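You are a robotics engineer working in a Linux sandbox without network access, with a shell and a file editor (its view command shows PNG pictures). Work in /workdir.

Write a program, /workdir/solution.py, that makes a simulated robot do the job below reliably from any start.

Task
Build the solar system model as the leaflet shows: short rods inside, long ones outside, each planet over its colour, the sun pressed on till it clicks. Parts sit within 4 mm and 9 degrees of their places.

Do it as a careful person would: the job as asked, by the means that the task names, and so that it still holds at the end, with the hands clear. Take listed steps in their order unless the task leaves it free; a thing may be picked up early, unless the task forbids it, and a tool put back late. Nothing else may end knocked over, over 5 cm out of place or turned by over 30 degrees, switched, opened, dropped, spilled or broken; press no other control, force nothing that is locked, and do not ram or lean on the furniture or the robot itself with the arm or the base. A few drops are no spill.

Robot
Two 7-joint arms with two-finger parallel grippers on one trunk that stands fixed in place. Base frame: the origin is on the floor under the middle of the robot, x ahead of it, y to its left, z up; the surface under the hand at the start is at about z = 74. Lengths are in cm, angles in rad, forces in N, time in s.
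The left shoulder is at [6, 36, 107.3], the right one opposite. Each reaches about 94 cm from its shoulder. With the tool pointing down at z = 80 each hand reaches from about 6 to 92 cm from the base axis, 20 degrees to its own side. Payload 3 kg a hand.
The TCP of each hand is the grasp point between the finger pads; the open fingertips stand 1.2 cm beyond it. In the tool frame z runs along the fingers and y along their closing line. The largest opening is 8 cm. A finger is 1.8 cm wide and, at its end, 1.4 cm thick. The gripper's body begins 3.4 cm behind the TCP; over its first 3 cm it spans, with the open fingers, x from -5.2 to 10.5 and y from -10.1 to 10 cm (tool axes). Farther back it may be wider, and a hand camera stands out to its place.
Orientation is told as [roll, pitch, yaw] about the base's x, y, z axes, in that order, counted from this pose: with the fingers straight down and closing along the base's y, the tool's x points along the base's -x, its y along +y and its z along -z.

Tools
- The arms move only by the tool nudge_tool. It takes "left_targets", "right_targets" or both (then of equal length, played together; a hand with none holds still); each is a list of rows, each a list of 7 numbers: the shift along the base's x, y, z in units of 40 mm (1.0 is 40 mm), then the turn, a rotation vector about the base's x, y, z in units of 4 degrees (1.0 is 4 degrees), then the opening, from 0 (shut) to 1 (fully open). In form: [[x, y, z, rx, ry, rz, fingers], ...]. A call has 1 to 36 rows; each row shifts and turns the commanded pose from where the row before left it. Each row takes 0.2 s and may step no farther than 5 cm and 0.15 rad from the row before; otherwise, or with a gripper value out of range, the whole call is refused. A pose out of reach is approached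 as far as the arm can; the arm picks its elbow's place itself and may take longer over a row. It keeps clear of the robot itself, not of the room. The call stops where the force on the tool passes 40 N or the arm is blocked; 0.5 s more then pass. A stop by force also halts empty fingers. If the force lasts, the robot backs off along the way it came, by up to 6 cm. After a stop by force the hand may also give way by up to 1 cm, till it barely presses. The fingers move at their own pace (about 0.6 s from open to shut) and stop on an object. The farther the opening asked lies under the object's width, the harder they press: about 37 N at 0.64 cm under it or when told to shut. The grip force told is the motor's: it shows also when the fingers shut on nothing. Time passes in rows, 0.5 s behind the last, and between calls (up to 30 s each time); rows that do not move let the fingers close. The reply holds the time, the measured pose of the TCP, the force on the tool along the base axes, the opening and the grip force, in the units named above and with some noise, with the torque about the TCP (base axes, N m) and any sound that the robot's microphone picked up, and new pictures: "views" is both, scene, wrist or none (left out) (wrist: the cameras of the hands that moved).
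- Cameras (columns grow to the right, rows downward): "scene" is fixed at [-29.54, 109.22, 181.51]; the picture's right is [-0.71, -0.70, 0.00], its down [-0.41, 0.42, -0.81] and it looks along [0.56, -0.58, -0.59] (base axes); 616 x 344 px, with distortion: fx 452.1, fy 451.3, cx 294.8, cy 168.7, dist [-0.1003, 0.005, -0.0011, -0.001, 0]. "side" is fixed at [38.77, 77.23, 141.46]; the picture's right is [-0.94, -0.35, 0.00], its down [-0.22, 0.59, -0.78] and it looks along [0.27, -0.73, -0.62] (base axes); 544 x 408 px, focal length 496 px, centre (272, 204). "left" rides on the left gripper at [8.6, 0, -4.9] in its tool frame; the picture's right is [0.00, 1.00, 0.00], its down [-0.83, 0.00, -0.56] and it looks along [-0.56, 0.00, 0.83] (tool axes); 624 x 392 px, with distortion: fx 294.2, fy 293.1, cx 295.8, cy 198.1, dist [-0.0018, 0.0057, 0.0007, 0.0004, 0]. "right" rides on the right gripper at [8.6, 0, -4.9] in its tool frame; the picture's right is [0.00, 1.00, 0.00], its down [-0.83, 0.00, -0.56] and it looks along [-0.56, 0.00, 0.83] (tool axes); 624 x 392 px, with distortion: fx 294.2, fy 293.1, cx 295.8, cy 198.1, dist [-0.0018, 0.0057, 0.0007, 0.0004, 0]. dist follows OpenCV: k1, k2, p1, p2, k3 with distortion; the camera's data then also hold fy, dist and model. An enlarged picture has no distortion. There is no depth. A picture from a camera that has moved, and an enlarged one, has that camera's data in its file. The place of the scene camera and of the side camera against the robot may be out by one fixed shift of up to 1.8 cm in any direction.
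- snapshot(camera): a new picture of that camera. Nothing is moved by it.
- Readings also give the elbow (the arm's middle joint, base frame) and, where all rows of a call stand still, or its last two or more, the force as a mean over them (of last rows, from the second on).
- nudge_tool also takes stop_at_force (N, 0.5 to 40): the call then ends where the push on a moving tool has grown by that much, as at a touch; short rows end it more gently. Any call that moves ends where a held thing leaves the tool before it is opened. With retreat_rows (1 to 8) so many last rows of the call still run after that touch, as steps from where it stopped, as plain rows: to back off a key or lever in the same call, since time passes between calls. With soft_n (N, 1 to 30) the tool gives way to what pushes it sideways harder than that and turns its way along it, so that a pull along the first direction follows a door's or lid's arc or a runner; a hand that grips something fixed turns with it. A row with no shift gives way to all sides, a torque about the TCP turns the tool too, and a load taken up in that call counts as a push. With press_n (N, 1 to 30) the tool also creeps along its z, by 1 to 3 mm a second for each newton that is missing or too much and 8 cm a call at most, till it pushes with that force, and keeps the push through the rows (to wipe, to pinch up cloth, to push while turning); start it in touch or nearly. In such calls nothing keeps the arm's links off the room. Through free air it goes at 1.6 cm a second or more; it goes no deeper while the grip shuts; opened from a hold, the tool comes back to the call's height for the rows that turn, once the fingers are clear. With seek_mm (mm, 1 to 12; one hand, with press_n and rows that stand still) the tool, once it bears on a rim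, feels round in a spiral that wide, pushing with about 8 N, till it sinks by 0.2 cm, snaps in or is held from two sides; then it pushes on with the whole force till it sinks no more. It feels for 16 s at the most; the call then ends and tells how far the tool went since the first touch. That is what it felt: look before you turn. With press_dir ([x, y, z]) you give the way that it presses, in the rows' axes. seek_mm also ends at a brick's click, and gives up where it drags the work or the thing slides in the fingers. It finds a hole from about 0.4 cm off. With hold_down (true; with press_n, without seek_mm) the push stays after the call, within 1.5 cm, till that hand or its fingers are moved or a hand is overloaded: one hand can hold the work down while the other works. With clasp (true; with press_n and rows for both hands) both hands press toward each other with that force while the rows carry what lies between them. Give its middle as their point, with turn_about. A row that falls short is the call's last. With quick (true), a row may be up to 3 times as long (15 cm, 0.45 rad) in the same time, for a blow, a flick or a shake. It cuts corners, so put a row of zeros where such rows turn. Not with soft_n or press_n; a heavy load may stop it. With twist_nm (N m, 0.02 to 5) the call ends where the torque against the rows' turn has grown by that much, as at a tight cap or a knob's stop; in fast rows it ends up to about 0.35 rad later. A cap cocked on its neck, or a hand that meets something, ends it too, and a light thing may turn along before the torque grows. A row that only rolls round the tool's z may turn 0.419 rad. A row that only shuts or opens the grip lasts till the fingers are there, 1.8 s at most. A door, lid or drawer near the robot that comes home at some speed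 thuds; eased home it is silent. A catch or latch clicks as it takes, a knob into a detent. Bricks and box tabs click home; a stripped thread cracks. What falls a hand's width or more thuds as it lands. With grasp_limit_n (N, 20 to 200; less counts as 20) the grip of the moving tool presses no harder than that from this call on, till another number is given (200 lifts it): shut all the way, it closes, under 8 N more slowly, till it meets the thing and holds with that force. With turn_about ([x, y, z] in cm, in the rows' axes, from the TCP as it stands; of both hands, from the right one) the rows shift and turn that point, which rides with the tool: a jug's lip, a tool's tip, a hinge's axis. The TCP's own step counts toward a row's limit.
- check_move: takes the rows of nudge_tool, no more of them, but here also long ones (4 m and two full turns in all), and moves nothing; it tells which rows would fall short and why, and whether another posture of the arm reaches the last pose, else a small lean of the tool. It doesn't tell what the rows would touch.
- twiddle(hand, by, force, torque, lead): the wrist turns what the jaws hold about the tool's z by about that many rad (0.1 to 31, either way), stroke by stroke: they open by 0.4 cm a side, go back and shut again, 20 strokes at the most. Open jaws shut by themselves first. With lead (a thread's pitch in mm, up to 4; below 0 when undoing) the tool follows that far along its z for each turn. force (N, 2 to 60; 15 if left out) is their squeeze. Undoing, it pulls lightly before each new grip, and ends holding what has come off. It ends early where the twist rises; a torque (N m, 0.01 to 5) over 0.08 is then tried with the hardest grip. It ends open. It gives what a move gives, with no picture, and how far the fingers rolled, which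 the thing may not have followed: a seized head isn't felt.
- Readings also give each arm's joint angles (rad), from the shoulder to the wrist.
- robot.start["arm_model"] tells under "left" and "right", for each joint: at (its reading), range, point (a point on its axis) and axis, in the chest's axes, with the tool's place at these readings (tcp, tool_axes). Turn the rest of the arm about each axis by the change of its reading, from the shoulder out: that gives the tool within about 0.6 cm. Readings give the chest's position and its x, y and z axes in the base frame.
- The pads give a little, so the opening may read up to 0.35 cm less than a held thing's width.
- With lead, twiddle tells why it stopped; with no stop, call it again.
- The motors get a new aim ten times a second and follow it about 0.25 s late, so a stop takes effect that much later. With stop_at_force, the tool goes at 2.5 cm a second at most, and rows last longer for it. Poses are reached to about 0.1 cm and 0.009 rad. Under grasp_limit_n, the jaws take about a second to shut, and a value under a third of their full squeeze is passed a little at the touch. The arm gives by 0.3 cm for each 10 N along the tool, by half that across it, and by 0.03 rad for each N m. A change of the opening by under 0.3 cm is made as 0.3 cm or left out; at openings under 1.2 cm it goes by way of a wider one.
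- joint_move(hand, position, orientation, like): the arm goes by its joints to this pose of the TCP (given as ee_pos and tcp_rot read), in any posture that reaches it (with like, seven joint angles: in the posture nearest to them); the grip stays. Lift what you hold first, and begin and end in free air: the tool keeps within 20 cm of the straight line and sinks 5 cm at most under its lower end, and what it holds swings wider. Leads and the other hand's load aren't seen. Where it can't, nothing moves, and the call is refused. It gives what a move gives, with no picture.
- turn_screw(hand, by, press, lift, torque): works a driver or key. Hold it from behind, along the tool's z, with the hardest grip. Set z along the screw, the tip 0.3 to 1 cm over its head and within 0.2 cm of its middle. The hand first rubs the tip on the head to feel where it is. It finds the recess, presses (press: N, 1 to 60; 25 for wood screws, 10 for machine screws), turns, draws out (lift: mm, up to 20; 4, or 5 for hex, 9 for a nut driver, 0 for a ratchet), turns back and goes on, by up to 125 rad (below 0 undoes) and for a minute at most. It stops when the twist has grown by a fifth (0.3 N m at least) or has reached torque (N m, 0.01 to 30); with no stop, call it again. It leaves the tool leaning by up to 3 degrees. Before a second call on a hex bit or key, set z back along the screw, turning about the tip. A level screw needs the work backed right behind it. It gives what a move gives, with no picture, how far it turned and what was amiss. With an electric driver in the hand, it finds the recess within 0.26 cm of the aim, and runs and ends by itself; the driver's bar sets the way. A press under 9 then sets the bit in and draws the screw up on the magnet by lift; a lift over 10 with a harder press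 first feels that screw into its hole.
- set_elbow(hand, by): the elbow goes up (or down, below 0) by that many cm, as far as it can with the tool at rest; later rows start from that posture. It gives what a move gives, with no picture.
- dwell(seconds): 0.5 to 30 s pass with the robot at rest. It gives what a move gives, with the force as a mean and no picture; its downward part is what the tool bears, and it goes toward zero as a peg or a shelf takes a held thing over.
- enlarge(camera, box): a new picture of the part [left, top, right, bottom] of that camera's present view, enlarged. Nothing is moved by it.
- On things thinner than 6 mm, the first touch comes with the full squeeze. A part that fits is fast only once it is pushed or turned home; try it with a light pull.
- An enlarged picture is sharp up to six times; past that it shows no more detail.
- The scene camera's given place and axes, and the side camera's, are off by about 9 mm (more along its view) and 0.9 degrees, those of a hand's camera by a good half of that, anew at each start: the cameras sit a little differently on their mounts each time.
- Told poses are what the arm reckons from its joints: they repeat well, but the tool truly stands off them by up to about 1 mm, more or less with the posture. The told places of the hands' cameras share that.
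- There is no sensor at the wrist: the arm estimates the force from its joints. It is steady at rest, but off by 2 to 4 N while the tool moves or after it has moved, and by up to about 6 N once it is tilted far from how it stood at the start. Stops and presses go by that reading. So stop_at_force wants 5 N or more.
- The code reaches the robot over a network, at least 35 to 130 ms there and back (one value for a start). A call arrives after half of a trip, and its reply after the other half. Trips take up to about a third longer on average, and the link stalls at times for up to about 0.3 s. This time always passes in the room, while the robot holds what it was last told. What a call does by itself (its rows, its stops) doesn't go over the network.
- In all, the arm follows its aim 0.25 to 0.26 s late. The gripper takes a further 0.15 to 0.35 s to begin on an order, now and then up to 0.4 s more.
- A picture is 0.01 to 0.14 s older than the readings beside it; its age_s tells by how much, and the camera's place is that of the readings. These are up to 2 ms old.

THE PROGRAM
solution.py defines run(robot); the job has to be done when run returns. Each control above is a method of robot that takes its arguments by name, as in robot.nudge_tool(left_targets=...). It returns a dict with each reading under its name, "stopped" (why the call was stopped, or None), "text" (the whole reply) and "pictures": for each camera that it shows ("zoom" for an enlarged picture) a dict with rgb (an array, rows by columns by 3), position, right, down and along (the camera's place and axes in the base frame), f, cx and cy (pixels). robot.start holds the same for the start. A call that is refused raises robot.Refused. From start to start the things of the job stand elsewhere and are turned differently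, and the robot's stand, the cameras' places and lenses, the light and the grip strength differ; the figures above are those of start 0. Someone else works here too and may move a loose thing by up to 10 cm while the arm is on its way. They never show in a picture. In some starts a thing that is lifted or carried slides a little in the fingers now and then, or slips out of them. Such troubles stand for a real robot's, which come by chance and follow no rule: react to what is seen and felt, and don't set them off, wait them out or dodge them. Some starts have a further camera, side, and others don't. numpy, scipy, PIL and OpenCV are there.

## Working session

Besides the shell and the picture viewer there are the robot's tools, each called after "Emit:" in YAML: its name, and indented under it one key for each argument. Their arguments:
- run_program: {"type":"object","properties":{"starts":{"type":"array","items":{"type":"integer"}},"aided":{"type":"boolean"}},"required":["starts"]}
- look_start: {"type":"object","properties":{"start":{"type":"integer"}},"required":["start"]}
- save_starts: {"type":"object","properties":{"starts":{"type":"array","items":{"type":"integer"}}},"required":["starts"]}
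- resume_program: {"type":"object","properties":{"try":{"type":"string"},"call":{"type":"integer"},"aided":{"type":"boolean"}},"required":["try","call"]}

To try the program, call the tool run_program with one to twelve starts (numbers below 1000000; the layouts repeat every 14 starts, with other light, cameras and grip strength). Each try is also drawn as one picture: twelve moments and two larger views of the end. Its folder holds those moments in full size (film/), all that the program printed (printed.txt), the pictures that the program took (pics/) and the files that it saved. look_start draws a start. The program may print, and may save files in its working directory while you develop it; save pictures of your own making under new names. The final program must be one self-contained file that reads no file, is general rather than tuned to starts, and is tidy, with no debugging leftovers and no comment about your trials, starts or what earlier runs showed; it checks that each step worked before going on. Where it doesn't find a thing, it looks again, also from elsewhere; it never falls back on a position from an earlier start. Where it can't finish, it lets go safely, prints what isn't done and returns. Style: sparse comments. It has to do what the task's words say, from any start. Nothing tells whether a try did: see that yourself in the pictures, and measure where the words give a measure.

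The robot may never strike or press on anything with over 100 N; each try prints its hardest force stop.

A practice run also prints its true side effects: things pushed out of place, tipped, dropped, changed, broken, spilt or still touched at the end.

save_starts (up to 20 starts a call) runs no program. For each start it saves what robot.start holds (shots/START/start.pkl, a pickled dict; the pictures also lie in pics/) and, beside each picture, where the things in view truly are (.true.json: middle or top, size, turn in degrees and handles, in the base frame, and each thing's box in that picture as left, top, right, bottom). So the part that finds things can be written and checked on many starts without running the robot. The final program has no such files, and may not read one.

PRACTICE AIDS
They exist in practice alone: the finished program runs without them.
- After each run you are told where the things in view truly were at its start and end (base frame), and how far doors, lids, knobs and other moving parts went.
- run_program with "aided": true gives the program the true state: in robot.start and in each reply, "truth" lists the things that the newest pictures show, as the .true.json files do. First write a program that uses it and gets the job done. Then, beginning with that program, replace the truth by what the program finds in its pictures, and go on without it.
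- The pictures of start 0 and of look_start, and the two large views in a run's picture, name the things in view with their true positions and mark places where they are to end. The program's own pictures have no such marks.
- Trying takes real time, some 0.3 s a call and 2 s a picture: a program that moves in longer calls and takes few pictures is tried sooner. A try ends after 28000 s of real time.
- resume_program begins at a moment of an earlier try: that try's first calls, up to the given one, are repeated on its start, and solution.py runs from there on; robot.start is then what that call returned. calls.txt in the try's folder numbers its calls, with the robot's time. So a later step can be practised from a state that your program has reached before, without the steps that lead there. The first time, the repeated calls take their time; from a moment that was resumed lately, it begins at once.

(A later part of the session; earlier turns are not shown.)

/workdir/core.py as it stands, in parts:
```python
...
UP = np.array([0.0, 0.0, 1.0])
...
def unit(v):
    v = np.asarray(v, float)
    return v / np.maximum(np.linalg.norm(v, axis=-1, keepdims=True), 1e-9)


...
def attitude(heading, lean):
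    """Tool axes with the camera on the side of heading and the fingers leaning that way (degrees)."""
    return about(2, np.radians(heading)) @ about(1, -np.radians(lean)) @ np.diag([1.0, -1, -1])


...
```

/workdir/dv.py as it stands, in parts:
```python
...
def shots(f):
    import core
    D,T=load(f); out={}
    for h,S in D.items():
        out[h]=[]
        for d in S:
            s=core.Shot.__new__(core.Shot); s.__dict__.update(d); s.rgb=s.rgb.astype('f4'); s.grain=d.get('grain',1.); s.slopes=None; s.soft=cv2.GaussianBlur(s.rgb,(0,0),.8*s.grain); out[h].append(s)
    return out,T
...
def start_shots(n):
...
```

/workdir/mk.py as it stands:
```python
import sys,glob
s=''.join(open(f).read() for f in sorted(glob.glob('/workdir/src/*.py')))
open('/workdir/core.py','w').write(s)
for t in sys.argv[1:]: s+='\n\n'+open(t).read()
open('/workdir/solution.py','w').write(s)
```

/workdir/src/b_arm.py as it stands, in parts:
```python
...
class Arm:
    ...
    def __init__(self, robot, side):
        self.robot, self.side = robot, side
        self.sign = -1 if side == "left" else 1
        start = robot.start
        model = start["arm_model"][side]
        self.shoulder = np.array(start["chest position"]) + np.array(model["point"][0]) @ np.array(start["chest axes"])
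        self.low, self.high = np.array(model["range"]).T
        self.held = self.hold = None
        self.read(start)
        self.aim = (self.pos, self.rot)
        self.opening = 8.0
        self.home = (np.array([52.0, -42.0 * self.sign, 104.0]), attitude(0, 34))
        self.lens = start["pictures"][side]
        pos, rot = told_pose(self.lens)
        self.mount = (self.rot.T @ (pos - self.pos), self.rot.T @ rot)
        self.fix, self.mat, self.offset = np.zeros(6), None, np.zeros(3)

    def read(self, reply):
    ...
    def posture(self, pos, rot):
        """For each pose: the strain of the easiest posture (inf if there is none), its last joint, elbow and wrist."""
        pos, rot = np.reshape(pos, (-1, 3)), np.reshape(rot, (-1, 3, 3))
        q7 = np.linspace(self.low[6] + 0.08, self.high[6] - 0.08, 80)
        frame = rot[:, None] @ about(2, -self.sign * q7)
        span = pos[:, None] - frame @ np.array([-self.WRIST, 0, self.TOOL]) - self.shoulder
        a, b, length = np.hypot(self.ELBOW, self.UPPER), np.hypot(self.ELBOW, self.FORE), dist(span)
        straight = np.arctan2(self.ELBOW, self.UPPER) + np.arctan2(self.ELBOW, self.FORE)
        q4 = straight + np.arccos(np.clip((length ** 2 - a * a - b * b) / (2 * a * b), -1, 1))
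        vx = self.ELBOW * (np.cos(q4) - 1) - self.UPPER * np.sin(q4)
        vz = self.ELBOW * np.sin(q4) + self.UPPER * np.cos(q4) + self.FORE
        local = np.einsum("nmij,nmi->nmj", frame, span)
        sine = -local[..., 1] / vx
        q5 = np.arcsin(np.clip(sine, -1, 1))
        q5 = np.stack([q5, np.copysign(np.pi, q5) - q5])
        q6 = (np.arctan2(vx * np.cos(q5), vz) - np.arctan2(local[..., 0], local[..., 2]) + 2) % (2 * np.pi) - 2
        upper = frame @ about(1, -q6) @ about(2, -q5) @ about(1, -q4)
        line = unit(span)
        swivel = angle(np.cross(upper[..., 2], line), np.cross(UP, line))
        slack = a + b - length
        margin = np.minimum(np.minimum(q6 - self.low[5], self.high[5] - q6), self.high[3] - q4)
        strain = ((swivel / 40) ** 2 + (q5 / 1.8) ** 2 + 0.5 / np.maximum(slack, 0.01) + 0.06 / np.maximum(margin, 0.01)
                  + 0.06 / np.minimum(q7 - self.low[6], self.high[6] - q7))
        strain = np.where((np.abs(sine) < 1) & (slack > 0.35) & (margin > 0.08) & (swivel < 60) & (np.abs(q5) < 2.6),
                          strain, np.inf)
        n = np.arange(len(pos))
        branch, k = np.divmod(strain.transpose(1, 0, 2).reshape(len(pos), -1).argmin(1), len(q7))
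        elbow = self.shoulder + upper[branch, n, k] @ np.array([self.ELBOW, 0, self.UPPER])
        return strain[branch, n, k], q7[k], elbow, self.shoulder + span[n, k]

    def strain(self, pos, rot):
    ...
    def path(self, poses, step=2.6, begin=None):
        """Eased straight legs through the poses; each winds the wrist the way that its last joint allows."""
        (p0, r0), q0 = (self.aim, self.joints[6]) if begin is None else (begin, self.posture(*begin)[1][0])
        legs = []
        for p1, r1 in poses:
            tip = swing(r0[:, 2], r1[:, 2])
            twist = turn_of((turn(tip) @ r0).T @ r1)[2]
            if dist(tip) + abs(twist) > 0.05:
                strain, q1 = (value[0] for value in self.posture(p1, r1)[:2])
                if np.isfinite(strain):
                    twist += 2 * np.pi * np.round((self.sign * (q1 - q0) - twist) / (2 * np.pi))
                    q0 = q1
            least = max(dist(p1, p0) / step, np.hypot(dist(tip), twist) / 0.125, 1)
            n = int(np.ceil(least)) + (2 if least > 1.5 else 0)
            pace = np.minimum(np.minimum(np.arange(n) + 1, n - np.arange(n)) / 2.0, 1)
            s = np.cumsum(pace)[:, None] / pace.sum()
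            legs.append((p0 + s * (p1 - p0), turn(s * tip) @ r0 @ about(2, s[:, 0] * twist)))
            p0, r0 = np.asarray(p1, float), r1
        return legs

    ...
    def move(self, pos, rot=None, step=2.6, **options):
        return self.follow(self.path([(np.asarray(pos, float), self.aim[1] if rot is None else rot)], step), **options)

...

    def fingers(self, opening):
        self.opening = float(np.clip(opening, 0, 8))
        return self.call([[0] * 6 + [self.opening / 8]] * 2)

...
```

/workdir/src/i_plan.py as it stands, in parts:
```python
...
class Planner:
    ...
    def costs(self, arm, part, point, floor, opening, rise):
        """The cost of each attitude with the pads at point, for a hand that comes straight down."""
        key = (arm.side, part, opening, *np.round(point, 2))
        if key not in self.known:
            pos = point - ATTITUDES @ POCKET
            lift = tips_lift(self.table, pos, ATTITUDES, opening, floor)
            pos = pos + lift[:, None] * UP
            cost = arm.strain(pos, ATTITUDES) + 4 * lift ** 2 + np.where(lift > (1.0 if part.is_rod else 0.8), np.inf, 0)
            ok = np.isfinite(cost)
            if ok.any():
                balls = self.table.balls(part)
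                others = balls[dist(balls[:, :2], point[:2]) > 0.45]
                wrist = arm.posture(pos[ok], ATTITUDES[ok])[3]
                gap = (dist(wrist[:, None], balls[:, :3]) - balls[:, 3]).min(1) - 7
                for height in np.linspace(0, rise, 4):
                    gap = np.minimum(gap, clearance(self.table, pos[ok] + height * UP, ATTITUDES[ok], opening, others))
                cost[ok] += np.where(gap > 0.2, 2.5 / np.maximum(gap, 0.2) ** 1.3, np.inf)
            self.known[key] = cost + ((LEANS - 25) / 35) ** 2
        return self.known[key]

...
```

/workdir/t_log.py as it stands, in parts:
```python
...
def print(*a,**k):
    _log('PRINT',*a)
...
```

Emit:
run_program:
  starts: [0]
  aided: true

```text
start 0: the program ran to its end; ended at 53 s after 15 calls; force stops 0; side effects: none; picture: runs/012_start0/film.png
truly, at the start (base frame, cm): model base middle [78.5, 6.0, 79.2], turned -90.0 degrees; short rod middle [68.5, 44.5, 77.3], turned -90.0 degrees; grey planet middle [85.5, 25.4, 75.6], turned -20.0 degrees; short rod middle [68.5, 38.7, 77.3], turned -90.0 degrees; yellow planet middle [72.8, 25.4, 75.9], turned 97.0 degrees; short rod middle [68.5, 32.9, 77.3], turned -90.0 degrees; blue and green planet middle [76.6, 42.5, 76.1], turned 91.0 degrees; short rod middle [68.5, 27.1, 77.3], turned -90.0 degrees; red planet middle [56.2, 35.1, 75.1], turned 43.0 degrees; long rod middle [68.5, -14.5, 79.1], turned -90.0 degrees; striped brown planet middle [59.3, -26.7, 76.5], turned -116.0 degrees; long rod middle [68.5, -20.3, 79.1], turned -90.0 degrees; ringed planet middle [84.3, -33.5, 76.5], turned 36.0 degrees; long rod middle [68.5, -26.1, 79.1], turned -90.0 degrees; teal planet middle [85.5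, -15.0, 76.4], turned -90.0 degrees; long rod middle [68.5, -31.9, 79.1], turned -90.0 degrees
truly, at the end (base frame, cm): model base middle [78.5, 6.0, 79.2], turned -90.0 degrees; short rod middle [68.5, 44.5, 77.3], turned -90.0 degrees; grey planet middle [85.5, 25.4, 75.6], turned -20.0 degrees; short rod middle [68.5, 38.7, 77.3], turned -90.0 degrees; yellow planet middle [72.8, 25.4, 75.9], turned 97.0 degrees; short rod middle [68.5, 32.9, 77.3], turned -90.0 degrees; blue and green planet middle [76.6, 42.5, 76.1], turned 91.0 degrees; short rod middle [68.5, 27.1, 77.3], turned -90.0 degrees; red planet middle [56.2, 35.1, 75.1], turned 43.0 degrees; long rod middle [68.5, -14.5, 79.1], turned -90.0 degrees; striped brown planet middle [59.3, -26.7, 76.5], turned -116.0 degrees; long rod middle [68.5, -20.3, 79.1], turned -90.0 degrees; ringed planet middle [84.3, -33.5, 76.5], turned 36.0 degrees; long rod middle [68.5, -26.1, 79.1], turned -90.0 degrees; teal planet middle [85.5, -15.0, 76.4], turned -90.0 degrees; long rod middle [68.5, -31.9, 79.1], turned -90.0 degrees
```

```bash
cd /workdir && cat runs/012_start0/log.txt
```

```text
(52, -42, 104, 0, 34) q=[0.34, -0.42, -0.58, 2.77, -0.5, 0.17, -2.94] el=[1.22, -42.4, 139.01] mine q7=-3.22 el=[  2. -39. 140.] st=0.4 None
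(57, -46, 97, 0, 34) q=[1.19, -0.15, -1.44, 2.66, -0.1, -0.07, -3.32] el=[12.2, -42.39, 138.69] mine q7=-3.15 el=[ 12. -43. 139.] st=0.4 None
(71, -36, 97, 0, 34) q=[2.52, -0.35, -2.59, 2.16, -0.82, 0.13, -2.51] el=[22.68, -42.7, 134.59] mine q7=-3.00 el=[ 23. -37. 135.] st=0.2 None
(57, -22, 97, 0, 34) q=[2.32, -0.0, -2.17, 2.51, -1.13, 0.09, -1.89] el=[14.29, -34.9, 138.91] mine q7=-2.65 el=[ 12. -28. 138.] st=0.3 None
(70, -10, 97, 12, 34) q=[2.59, -0.66, -2.14, 1.94, -1.36, 0.53, -2.03] el=[29.11, -42.1, 129.5] mine q7=-2.72 el=[ 23. -27. 134.] st=0.2 None
(62, 0, 97, 20, 34) q=[2.66, -0.66, -2.02, 2.02, -1.46, 0.58, -1.92] el=[29.1, -39.7, 130.11] mine q7=-2.65 el=[ 19. -24. 135.] st=0.2 None
(52, -42, 104, 0, 34) q=[0.92, -0.81, -1.16, 2.67, -1.32, 0.56, -2.4] el=[-0.51, -57.0, 131.5] mine q7=-3.22 el=[  2. -39. 140.] st=0.4 None
(78, -25, 93, 0, 34) q=[2.39, -0.92, -2.09, 1.78, -1.55, 0.64, -2.05] el=[31.09, -49.61, 123.19] mine q7=-2.79 el=[ 29. -31. 130.] st=0.2 None
(78, 6, 93, 30, 25) q=[2.86, -1.5, -1.62, 1.28, -1.74, 1.17, -2.54] el=[38.6, -36.91, 108.99] mine q7=-3.07 el=[ 31. -23. 123.] st=0.2 None
(70, 0, 93, 90, 30) q=[2.86, -0.89, -2.24, 1.61, -0.25, 0.7, 2.07] el=[34.5, -37.6, 123.19] mine q7=1.57 el=[ 30. -26. 128.] st=0.3 None
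(70, 0, 93, 170, -10) q=[2.86, -1.18, -1.85, 1.44, -1.31, 1.31, 1.26] el=[37.09, -36.7, 117.31] mine q7=0.80 el=[ 28. -23. 127.] st=0.1 None
(60, -30, 93, -90, 30) q=[2.2, -0.96, -1.7, 2.05, -1.34, 1.64, -0.57] el=[28.2, -52.6, 124.6] mine q7=-0.96 el=[ 21. -31. 136.] st=0.2 None
(60, -30, 93, 0, -30) q=[2.21, -1.37, -1.58, 1.67, -1.01, 1.93, -2.35] el=[31.09, -55.9, 113.42] mine q7=-3.07 el=[ 27. -34. 132.] st=0.2 None
(64, -48, 95, 0, 34) q=[1.45, -1.42, -1.59, 2.28, -1.85, 0.98, -2.42] el=[10.49, -68.02, 112.0] mine q7=-3.15 el=[ 19. -45. 136.] st=0.4 None
```

```bash
cd /workdir
python3 - <<'E'
s=open('/workdir/src/b_arm.py').read()
s=s.replace('''"""For each pose: the strain of the easiest posture (inf if there is none), its last joint, elbow and wrist."""''','''"""For each pose: the strain of the easiest posture (inf if there is none), its joint angles and its wrist."""''')
s=s.replace('''        strain = np.where((np.abs(sine) < 1)''','''        # An upright upper arm lets the shoulder wind up.
        strain = strain + (np.maximum(0.25 - upper[..., 2] @ UP * 0 - (upper[..., 2] * unit(span * [1, 1, 0])).sum(-1), 0) / 0.15) ** 2
        strain = np.where((np.abs(sine) < 1)'''.replace(" - upper[..., 2] @ UP * 0",""))
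s=s.replace('''        elbow = self.shoulder + upper[branch, n, k] @ np.array([self.ELBOW, 0, self.UPPER])
        return strain[branch, n, k], q7[k], elbow, self.shoulder + span[n, k]
''','''        top = upper[branch, n, k]
        joints = np.c_[np.arctan2(top[:, 1, 2], top[:, 0, 2]), np.arccos(top[:, 2, 2]), np.arctan2(top[:, 2, 1], -top[:, 2, 0]),
                       q4[n, k], q5[branch, n, k], q6[branch, n, k], q7[k]]
        return strain[branch, n, k], joints * [self.sign, 1, self.sign, 1, self.sign, 1, 1], self.shoulder + span[n, k]
''')
s=s.replace("self.posture(*begin)[1][0])","self.posture(*begin)[1][0, 6])").replace('''                strain, q1 = (value[0] for value in self.posture(p1, r1)[:2])
                if np.isfinite(strain):
''','''                strain, joints, _ = self.posture(p1, r1)
                if np.isfinite(strain[0]):
                    q1 = joints[0, 6]
''')
s=s.replace("self.home = (np.array([52.0, -42.0 * self.sign, 104.0]), attitude(0, 34))","self.home = (np.array([68.0, -50.0 * self.sign, 96.0]), attitude(-12 * self.sign, 25))")
s=s.replace('''    def fingers(self''','''    def unwind(self):
        """Goes home by its joints, into the easiest posture there."""
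        pos, rot = self.home
        turned = Rotation.from_matrix(rot @ np.diag([-1.0, 1, -1])).as_euler("xyz")
        self.read(self.robot.joint_move(hand=self.side, position=pos.tolist(), orientation=turned.tolist(),
                                        like=self.posture(pos, rot)[1][0].tolist()))
        self.aim = self.home

    def fingers(self''')
open('/workdir/src/b_arm.py','w').write(s)
s=open('/workdir/src/i_plan.py').read()
s=s.replace("ATTITUDES[ok])[3]","ATTITUDES[ok])[2]")
open('/workdir/src/i_plan.py','w').write(s)
E
cat > t_j.py <<'E'
def run(robot):
  out=[]
  for h,sg in(('right',1),('left',-1)):
    a=Arm(robot,h); a.unwind(); out.append(f'{a.pos} {a.joints}')
    def go(x,y,z,hd,l):
        r=a.move([x,y*sg,z],attitude(hd*sg,l),4); st,q,wr=a.posture(a.pos,a.rot)
        out.append(f'{x,y,z,hd,l} q={a.joints.round(2).tolist()} el={r[h+"_elbow"][2]:.0f} mine {q[0].round(2).tolist()} st={st[0]:.1f} {r["stopped"]}')
    for p in((65,-48,95,-10,34),(73,-36,95,0,34),(64,-22,95,10,34),(72,-10,95,15,34),(64,0,95,25,34),(78,-25,93,0,34),(78,6,93,30,25),(70,0,93,90,30),(70,0,93,170,-10),(62,-30,90,-90,30),(62,-30,90,0,-30),(54,-30,86,0,25),(68,-50,96,-12,25))[:13 if sg>0 else 7]: go(*p)
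    r=robot.set_elbow(hand=h,by=15); a.read(r); out.append(f'elbow {a.joints} {r[h+"_elbow"]} {a.pos} {r["time_s"]}')
    a.unwind(); out.append(f'{a.pos} {a.joints}')
  open('log.txt','w').write('\n'.join(out))
E
python3 mk.py t_j.py; python3 -c "
import dv,core,numpy as np
S,T=dv.start_shots(0)
for h in S:
    a=S[h][0]; print(a.joints,a.posture(a.pos,a.rot)[:2]); print(a.posture(*a.home)[:2])"
```

```text
[ 0.096 -0.082  0.117  2.108  0.012  1.115  0.209] (array([2.72]), array([[-1.285,  0.823,  1.816,  2.049, -0.804,  1.416,  0.799]]))
(array([0.205]), array([[-0.393,  0.269,  0.162,  2.193, -0.113,  0.248, -3.075]]))
[ 0.127 -0.042  0.084  2.194  0.003  0.988  0.206] (array([2.556]), array([[ 1.704,  0.836, -1.736,  2.13 ,  0.858,  1.313, -0.398]]))
(array([0.205]), array([[-0.391,  0.268,  0.161,  2.195, -0.112,  0.248, -3.075]]))
```

Emit:
run_program:
  starts: [10]
  aided: true

```text
start 10: the program ran to its end; ended at 76 s after 27 calls; force stops 0; side effects: none; picture: runs/013_start10/film.png
truly, at the start (base frame, cm): model base middle [78.5, 11.0, 79.2], turned -90.0 degrees; short rod middle [68.5, 49.5, 77.3], turned -90.0 degrees; grey planet middle [59.3, 28.9, 75.0], turned 177.0 degrees; short rod middle [68.5, 43.7, 77.3], turned -90.0 degrees; yellow planet middle [57.4, 40.4, 75.3], turned 23.0 degrees; short rod middle [68.5, 37.9, 77.3], turned -90.0 degrees; blue and green planet middle [73.3, 42.6, 76.1], turned 179.0 degrees; short rod middle [68.5, 32.1, 77.3], turned -90.0 degrees; red planet middle [62.7, 41.6, 75.7], turned 173.0 degrees; long rod middle [68.5, -9.5, 79.1], turned -90.0 degrees; striped brown planet middle [62.9, -23.1, 77.1], turned -35.0 degrees; long rod middle [68.5, -15.3, 79.1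], turned -90.0 degrees; ringed planet middle [76.5, -37.3, 75.9], turned 77.0 degrees; long rod middle [68.5, -21.1, 79.1], turned -90.0 degrees; teal planet middle [84.5, -12.0, 76.4], turned 87.0 degrees; long rod middle [68.5, -26.9, 79.1], turned -90.0 degrees
truly, at the end (base frame, cm): model base middle [78.5, 11.0, 79.2], turned -90.0 degrees; short rod middle [68.5, 49.5, 77.3], turned -90.0 degrees; grey planet middle [59.3, 28.9, 75.0], turned 177.0 degrees; short rod middle [68.5, 43.7, 77.3], turned -90.0 degrees; yellow planet middle [57.4, 40.4, 75.3], turned 23.0 degrees; blue and green planet middle [73.3, 42.6, 76.1], turned 179.0 degrees; short rod middle [68.5, 32.1, 77.3], turned -90.0 degrees; red planet middle [62.7, 41.6, 75.7], turned 173.0 degrees; long rod middle [68.5, -9.5, 79.1], turned -90.0 degrees; striped brown planet middle [62.9, -23.1, 77.1], turned -35.0 degrees; long rod middle [68.5, -15.3, 79.1], turned -90.0 degrees; ringed planet middle [76.5, -37.3, 75.9], turned 77.0 degrees; long rod middle [68.5, -21.1, 79.1], turned -90.0 degrees; teal planet middle [84.5, -12.0, 76.4], turned 87.0 degrees; long rod middle [68.5, -26.9, 79.1], turned -90.0 degrees; dark blue planet middle [61.2, -15.5, 75.7], turned 145.0 degrees
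```

```bash
cd /workdir && cat runs/013_start10/log.txt
```

```text
[ 67.97 -49.99  96.02] [-0.391  0.267  0.162  2.194 -0.103  0.25  -3.086]
(65, -48, 95, -10, 34) q=[-0.34, 0.22, 0.11, 2.39, -0.16, -0.06, -3.04] el=136 mine [-0.36, 0.22, 0.12, 2.39, -0.21, -0.06, -3.0] st=0.3 None
(73, -36, 95, 0, 34) q=[-0.12, 0.37, 0.09, 2.14, -0.24, 0.04, -2.95] el=134 mine [-0.08, 0.37, 0.07, 2.15, -0.17, 0.03, -3.0] st=0.2 None
(64, -22, 95, 10, 34) q=[0.34, 0.21, -0.15, 2.4, -0.34, -0.07, -2.78] el=137 mine [0.4, 0.21, -0.19, 2.41, -0.15, -0.07, -2.93] st=0.3 None
(72, -10, 95, 15, 34) q=[0.42, 0.46, -0.08, 1.99, -0.27, 0.1, -2.78] el=132 mine [0.48, 0.46, -0.13, 2.0, -0.16, 0.09, -2.86] st=0.2 None
(64, 0, 95, 25, 34) q=[0.6, 0.4, -0.08, 2.09, -0.37, 0.07, -2.68] el=133 mine [0.68, 0.4, -0.15, 2.1, -0.23, 0.06, -2.79] st=0.2 None
(78, -25, 93, 0, 34) q=[0.27, 0.55, -0.14, 1.91, -0.2, 0.1, -2.78] el=130 mine [0.27, 0.55, -0.15, 1.91, -0.19, 0.1, -2.79] st=0.2 None
(78, 6, 93, 30, 25) q=[0.4, 0.89, 0.18, 1.24, -0.22, 0.59, -3.02] el=121 mine [0.54, 0.88, -0.01, 1.25, 0.01, 0.58, -3.15] st=0.3 None
(70, 0, 93, 90, 30) q=[0.75, 0.68, -0.4, 1.56, 0.96, 0.93, 1.43] el=127 mine [0.37, 0.64, 0.08, 1.6, 0.63, 0.78, 1.57] st=0.3 None
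(70, 0, 93, 170, -10) q=[0.93, 0.72, -0.5, 1.52, 0.27, 0.86, 0.57] el=126 mine [0.54, 0.65, -0.01, 1.52, -0.14, 0.84, 0.8] st=0.1 None
(62, -30, 90, -90, 30) q=[0.72, 0.4, -0.51, 2.08, -0.41, 0.87, -1.05] el=134 mine [0.43, 0.36, -0.22, 2.07, -0.55, 0.92, -0.96] st=0.2 None
(62, -30, 90, 0, -30) q=[0.17, 0.56, -0.09, 1.68, 0.09, 1.43, -3.1] el=130 mine [0.1, 0.56, -0.01, 1.68, 0.05, 1.43, -3.07] st=0.2 None
(54, -30, 86, 0, 25) q=[0.52, 0.23, -0.42, 2.69, -0.18, -0.2, -2.82] el=136 mine [0.48, 0.22, -0.35, 2.7, -0.05, -0.2, -2.93] st=0.4 None
(68, -50, 96, -12, 25) q=[-0.28, 0.26, 0.05, 2.2, -0.02, 0.24, -3.14] el=136 mine [-0.39, 0.27, 0.16, 2.19, -0.12, 0.24, -3.07] st=0.2 None
elbow [-0.276  0.264  0.051  2.196 -0.023  0.243 -3.142] [21.71, -40.0, 135.71] [ 68.   -50.07  96.04] 51.0
[ 68.02 -49.97  96.01] [-0.374  0.269  0.145  2.196 -0.106  0.243 -3.081]
[67.98 49.99 95.98] [-0.394  0.269  0.166  2.194 -0.117  0.25  -3.074]
(65, -48, 95, -10, 34) q=[-0.35, 0.22, 0.12, 2.39, -0.18, -0.07, -3.03] el=136 mine [-0.36, 0.22, 0.12, 2.39, -0.21, -0.06, -3.0] st=0.3 None
(73, -36, 95, 0, 34) q=[-0.09, 0.37, 0.07, 2.15, -0.16, 0.03, -3.02] el=134 mine [-0.09, 0.37, 0.07, 2.15, -0.17, 0.03, -3.0] st=0.2 None
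(64, -22, 95, 10, 34) q=[0.35, 0.21, -0.16, 2.4, -0.34, -0.07, -2.77] el=136 mine [0.43, 0.21, -0.21, 2.41, -0.14, -0.07, -2.93] st=0.3 None
(72, -10, 95, 15, 34) q=[0.42, 0.46, -0.08, 1.99, -0.27, 0.1, -2.78] el=132 mine [0.49, 0.47, -0.13, 1.99, -0.16, 0.09, -2.86] st=0.2 None
(64, 0, 95, 25, 34) q=[0.58, 0.4, -0.07, 2.09, -0.37, 0.07, -2.69] el=133 mine [0.71, 0.4, -0.17, 2.1, -0.15, 0.05, -2.86] st=0.2 None
(78, -25, 93, 0, 34) q=[0.27, 0.55, -0.14, 1.91, -0.21, 0.11, -2.77] el=130 mine [0.28, 0.55, -0.15, 1.91, -0.18, 0.1, -2.79] st=0.2 None
(78, 6, 93, 30, 25) q=[0.4, 0.89, 0.18, 1.24, -0.22, 0.59, -3.03] el=121 mine [0.53, 0.88, -0.01, 1.25, 0.01, 0.58, -3.15] st=0.3 None
elbow [ 0.396  0.888  0.185  1.239 -0.225  0.592 -3.026] [32.8, 23.12, 120.9] [78.   -5.98 93.02] 72.8
[68.06 49.93 96.03] [-0.36   0.267  0.133  2.192 -0.08   0.25  -3.098]
```

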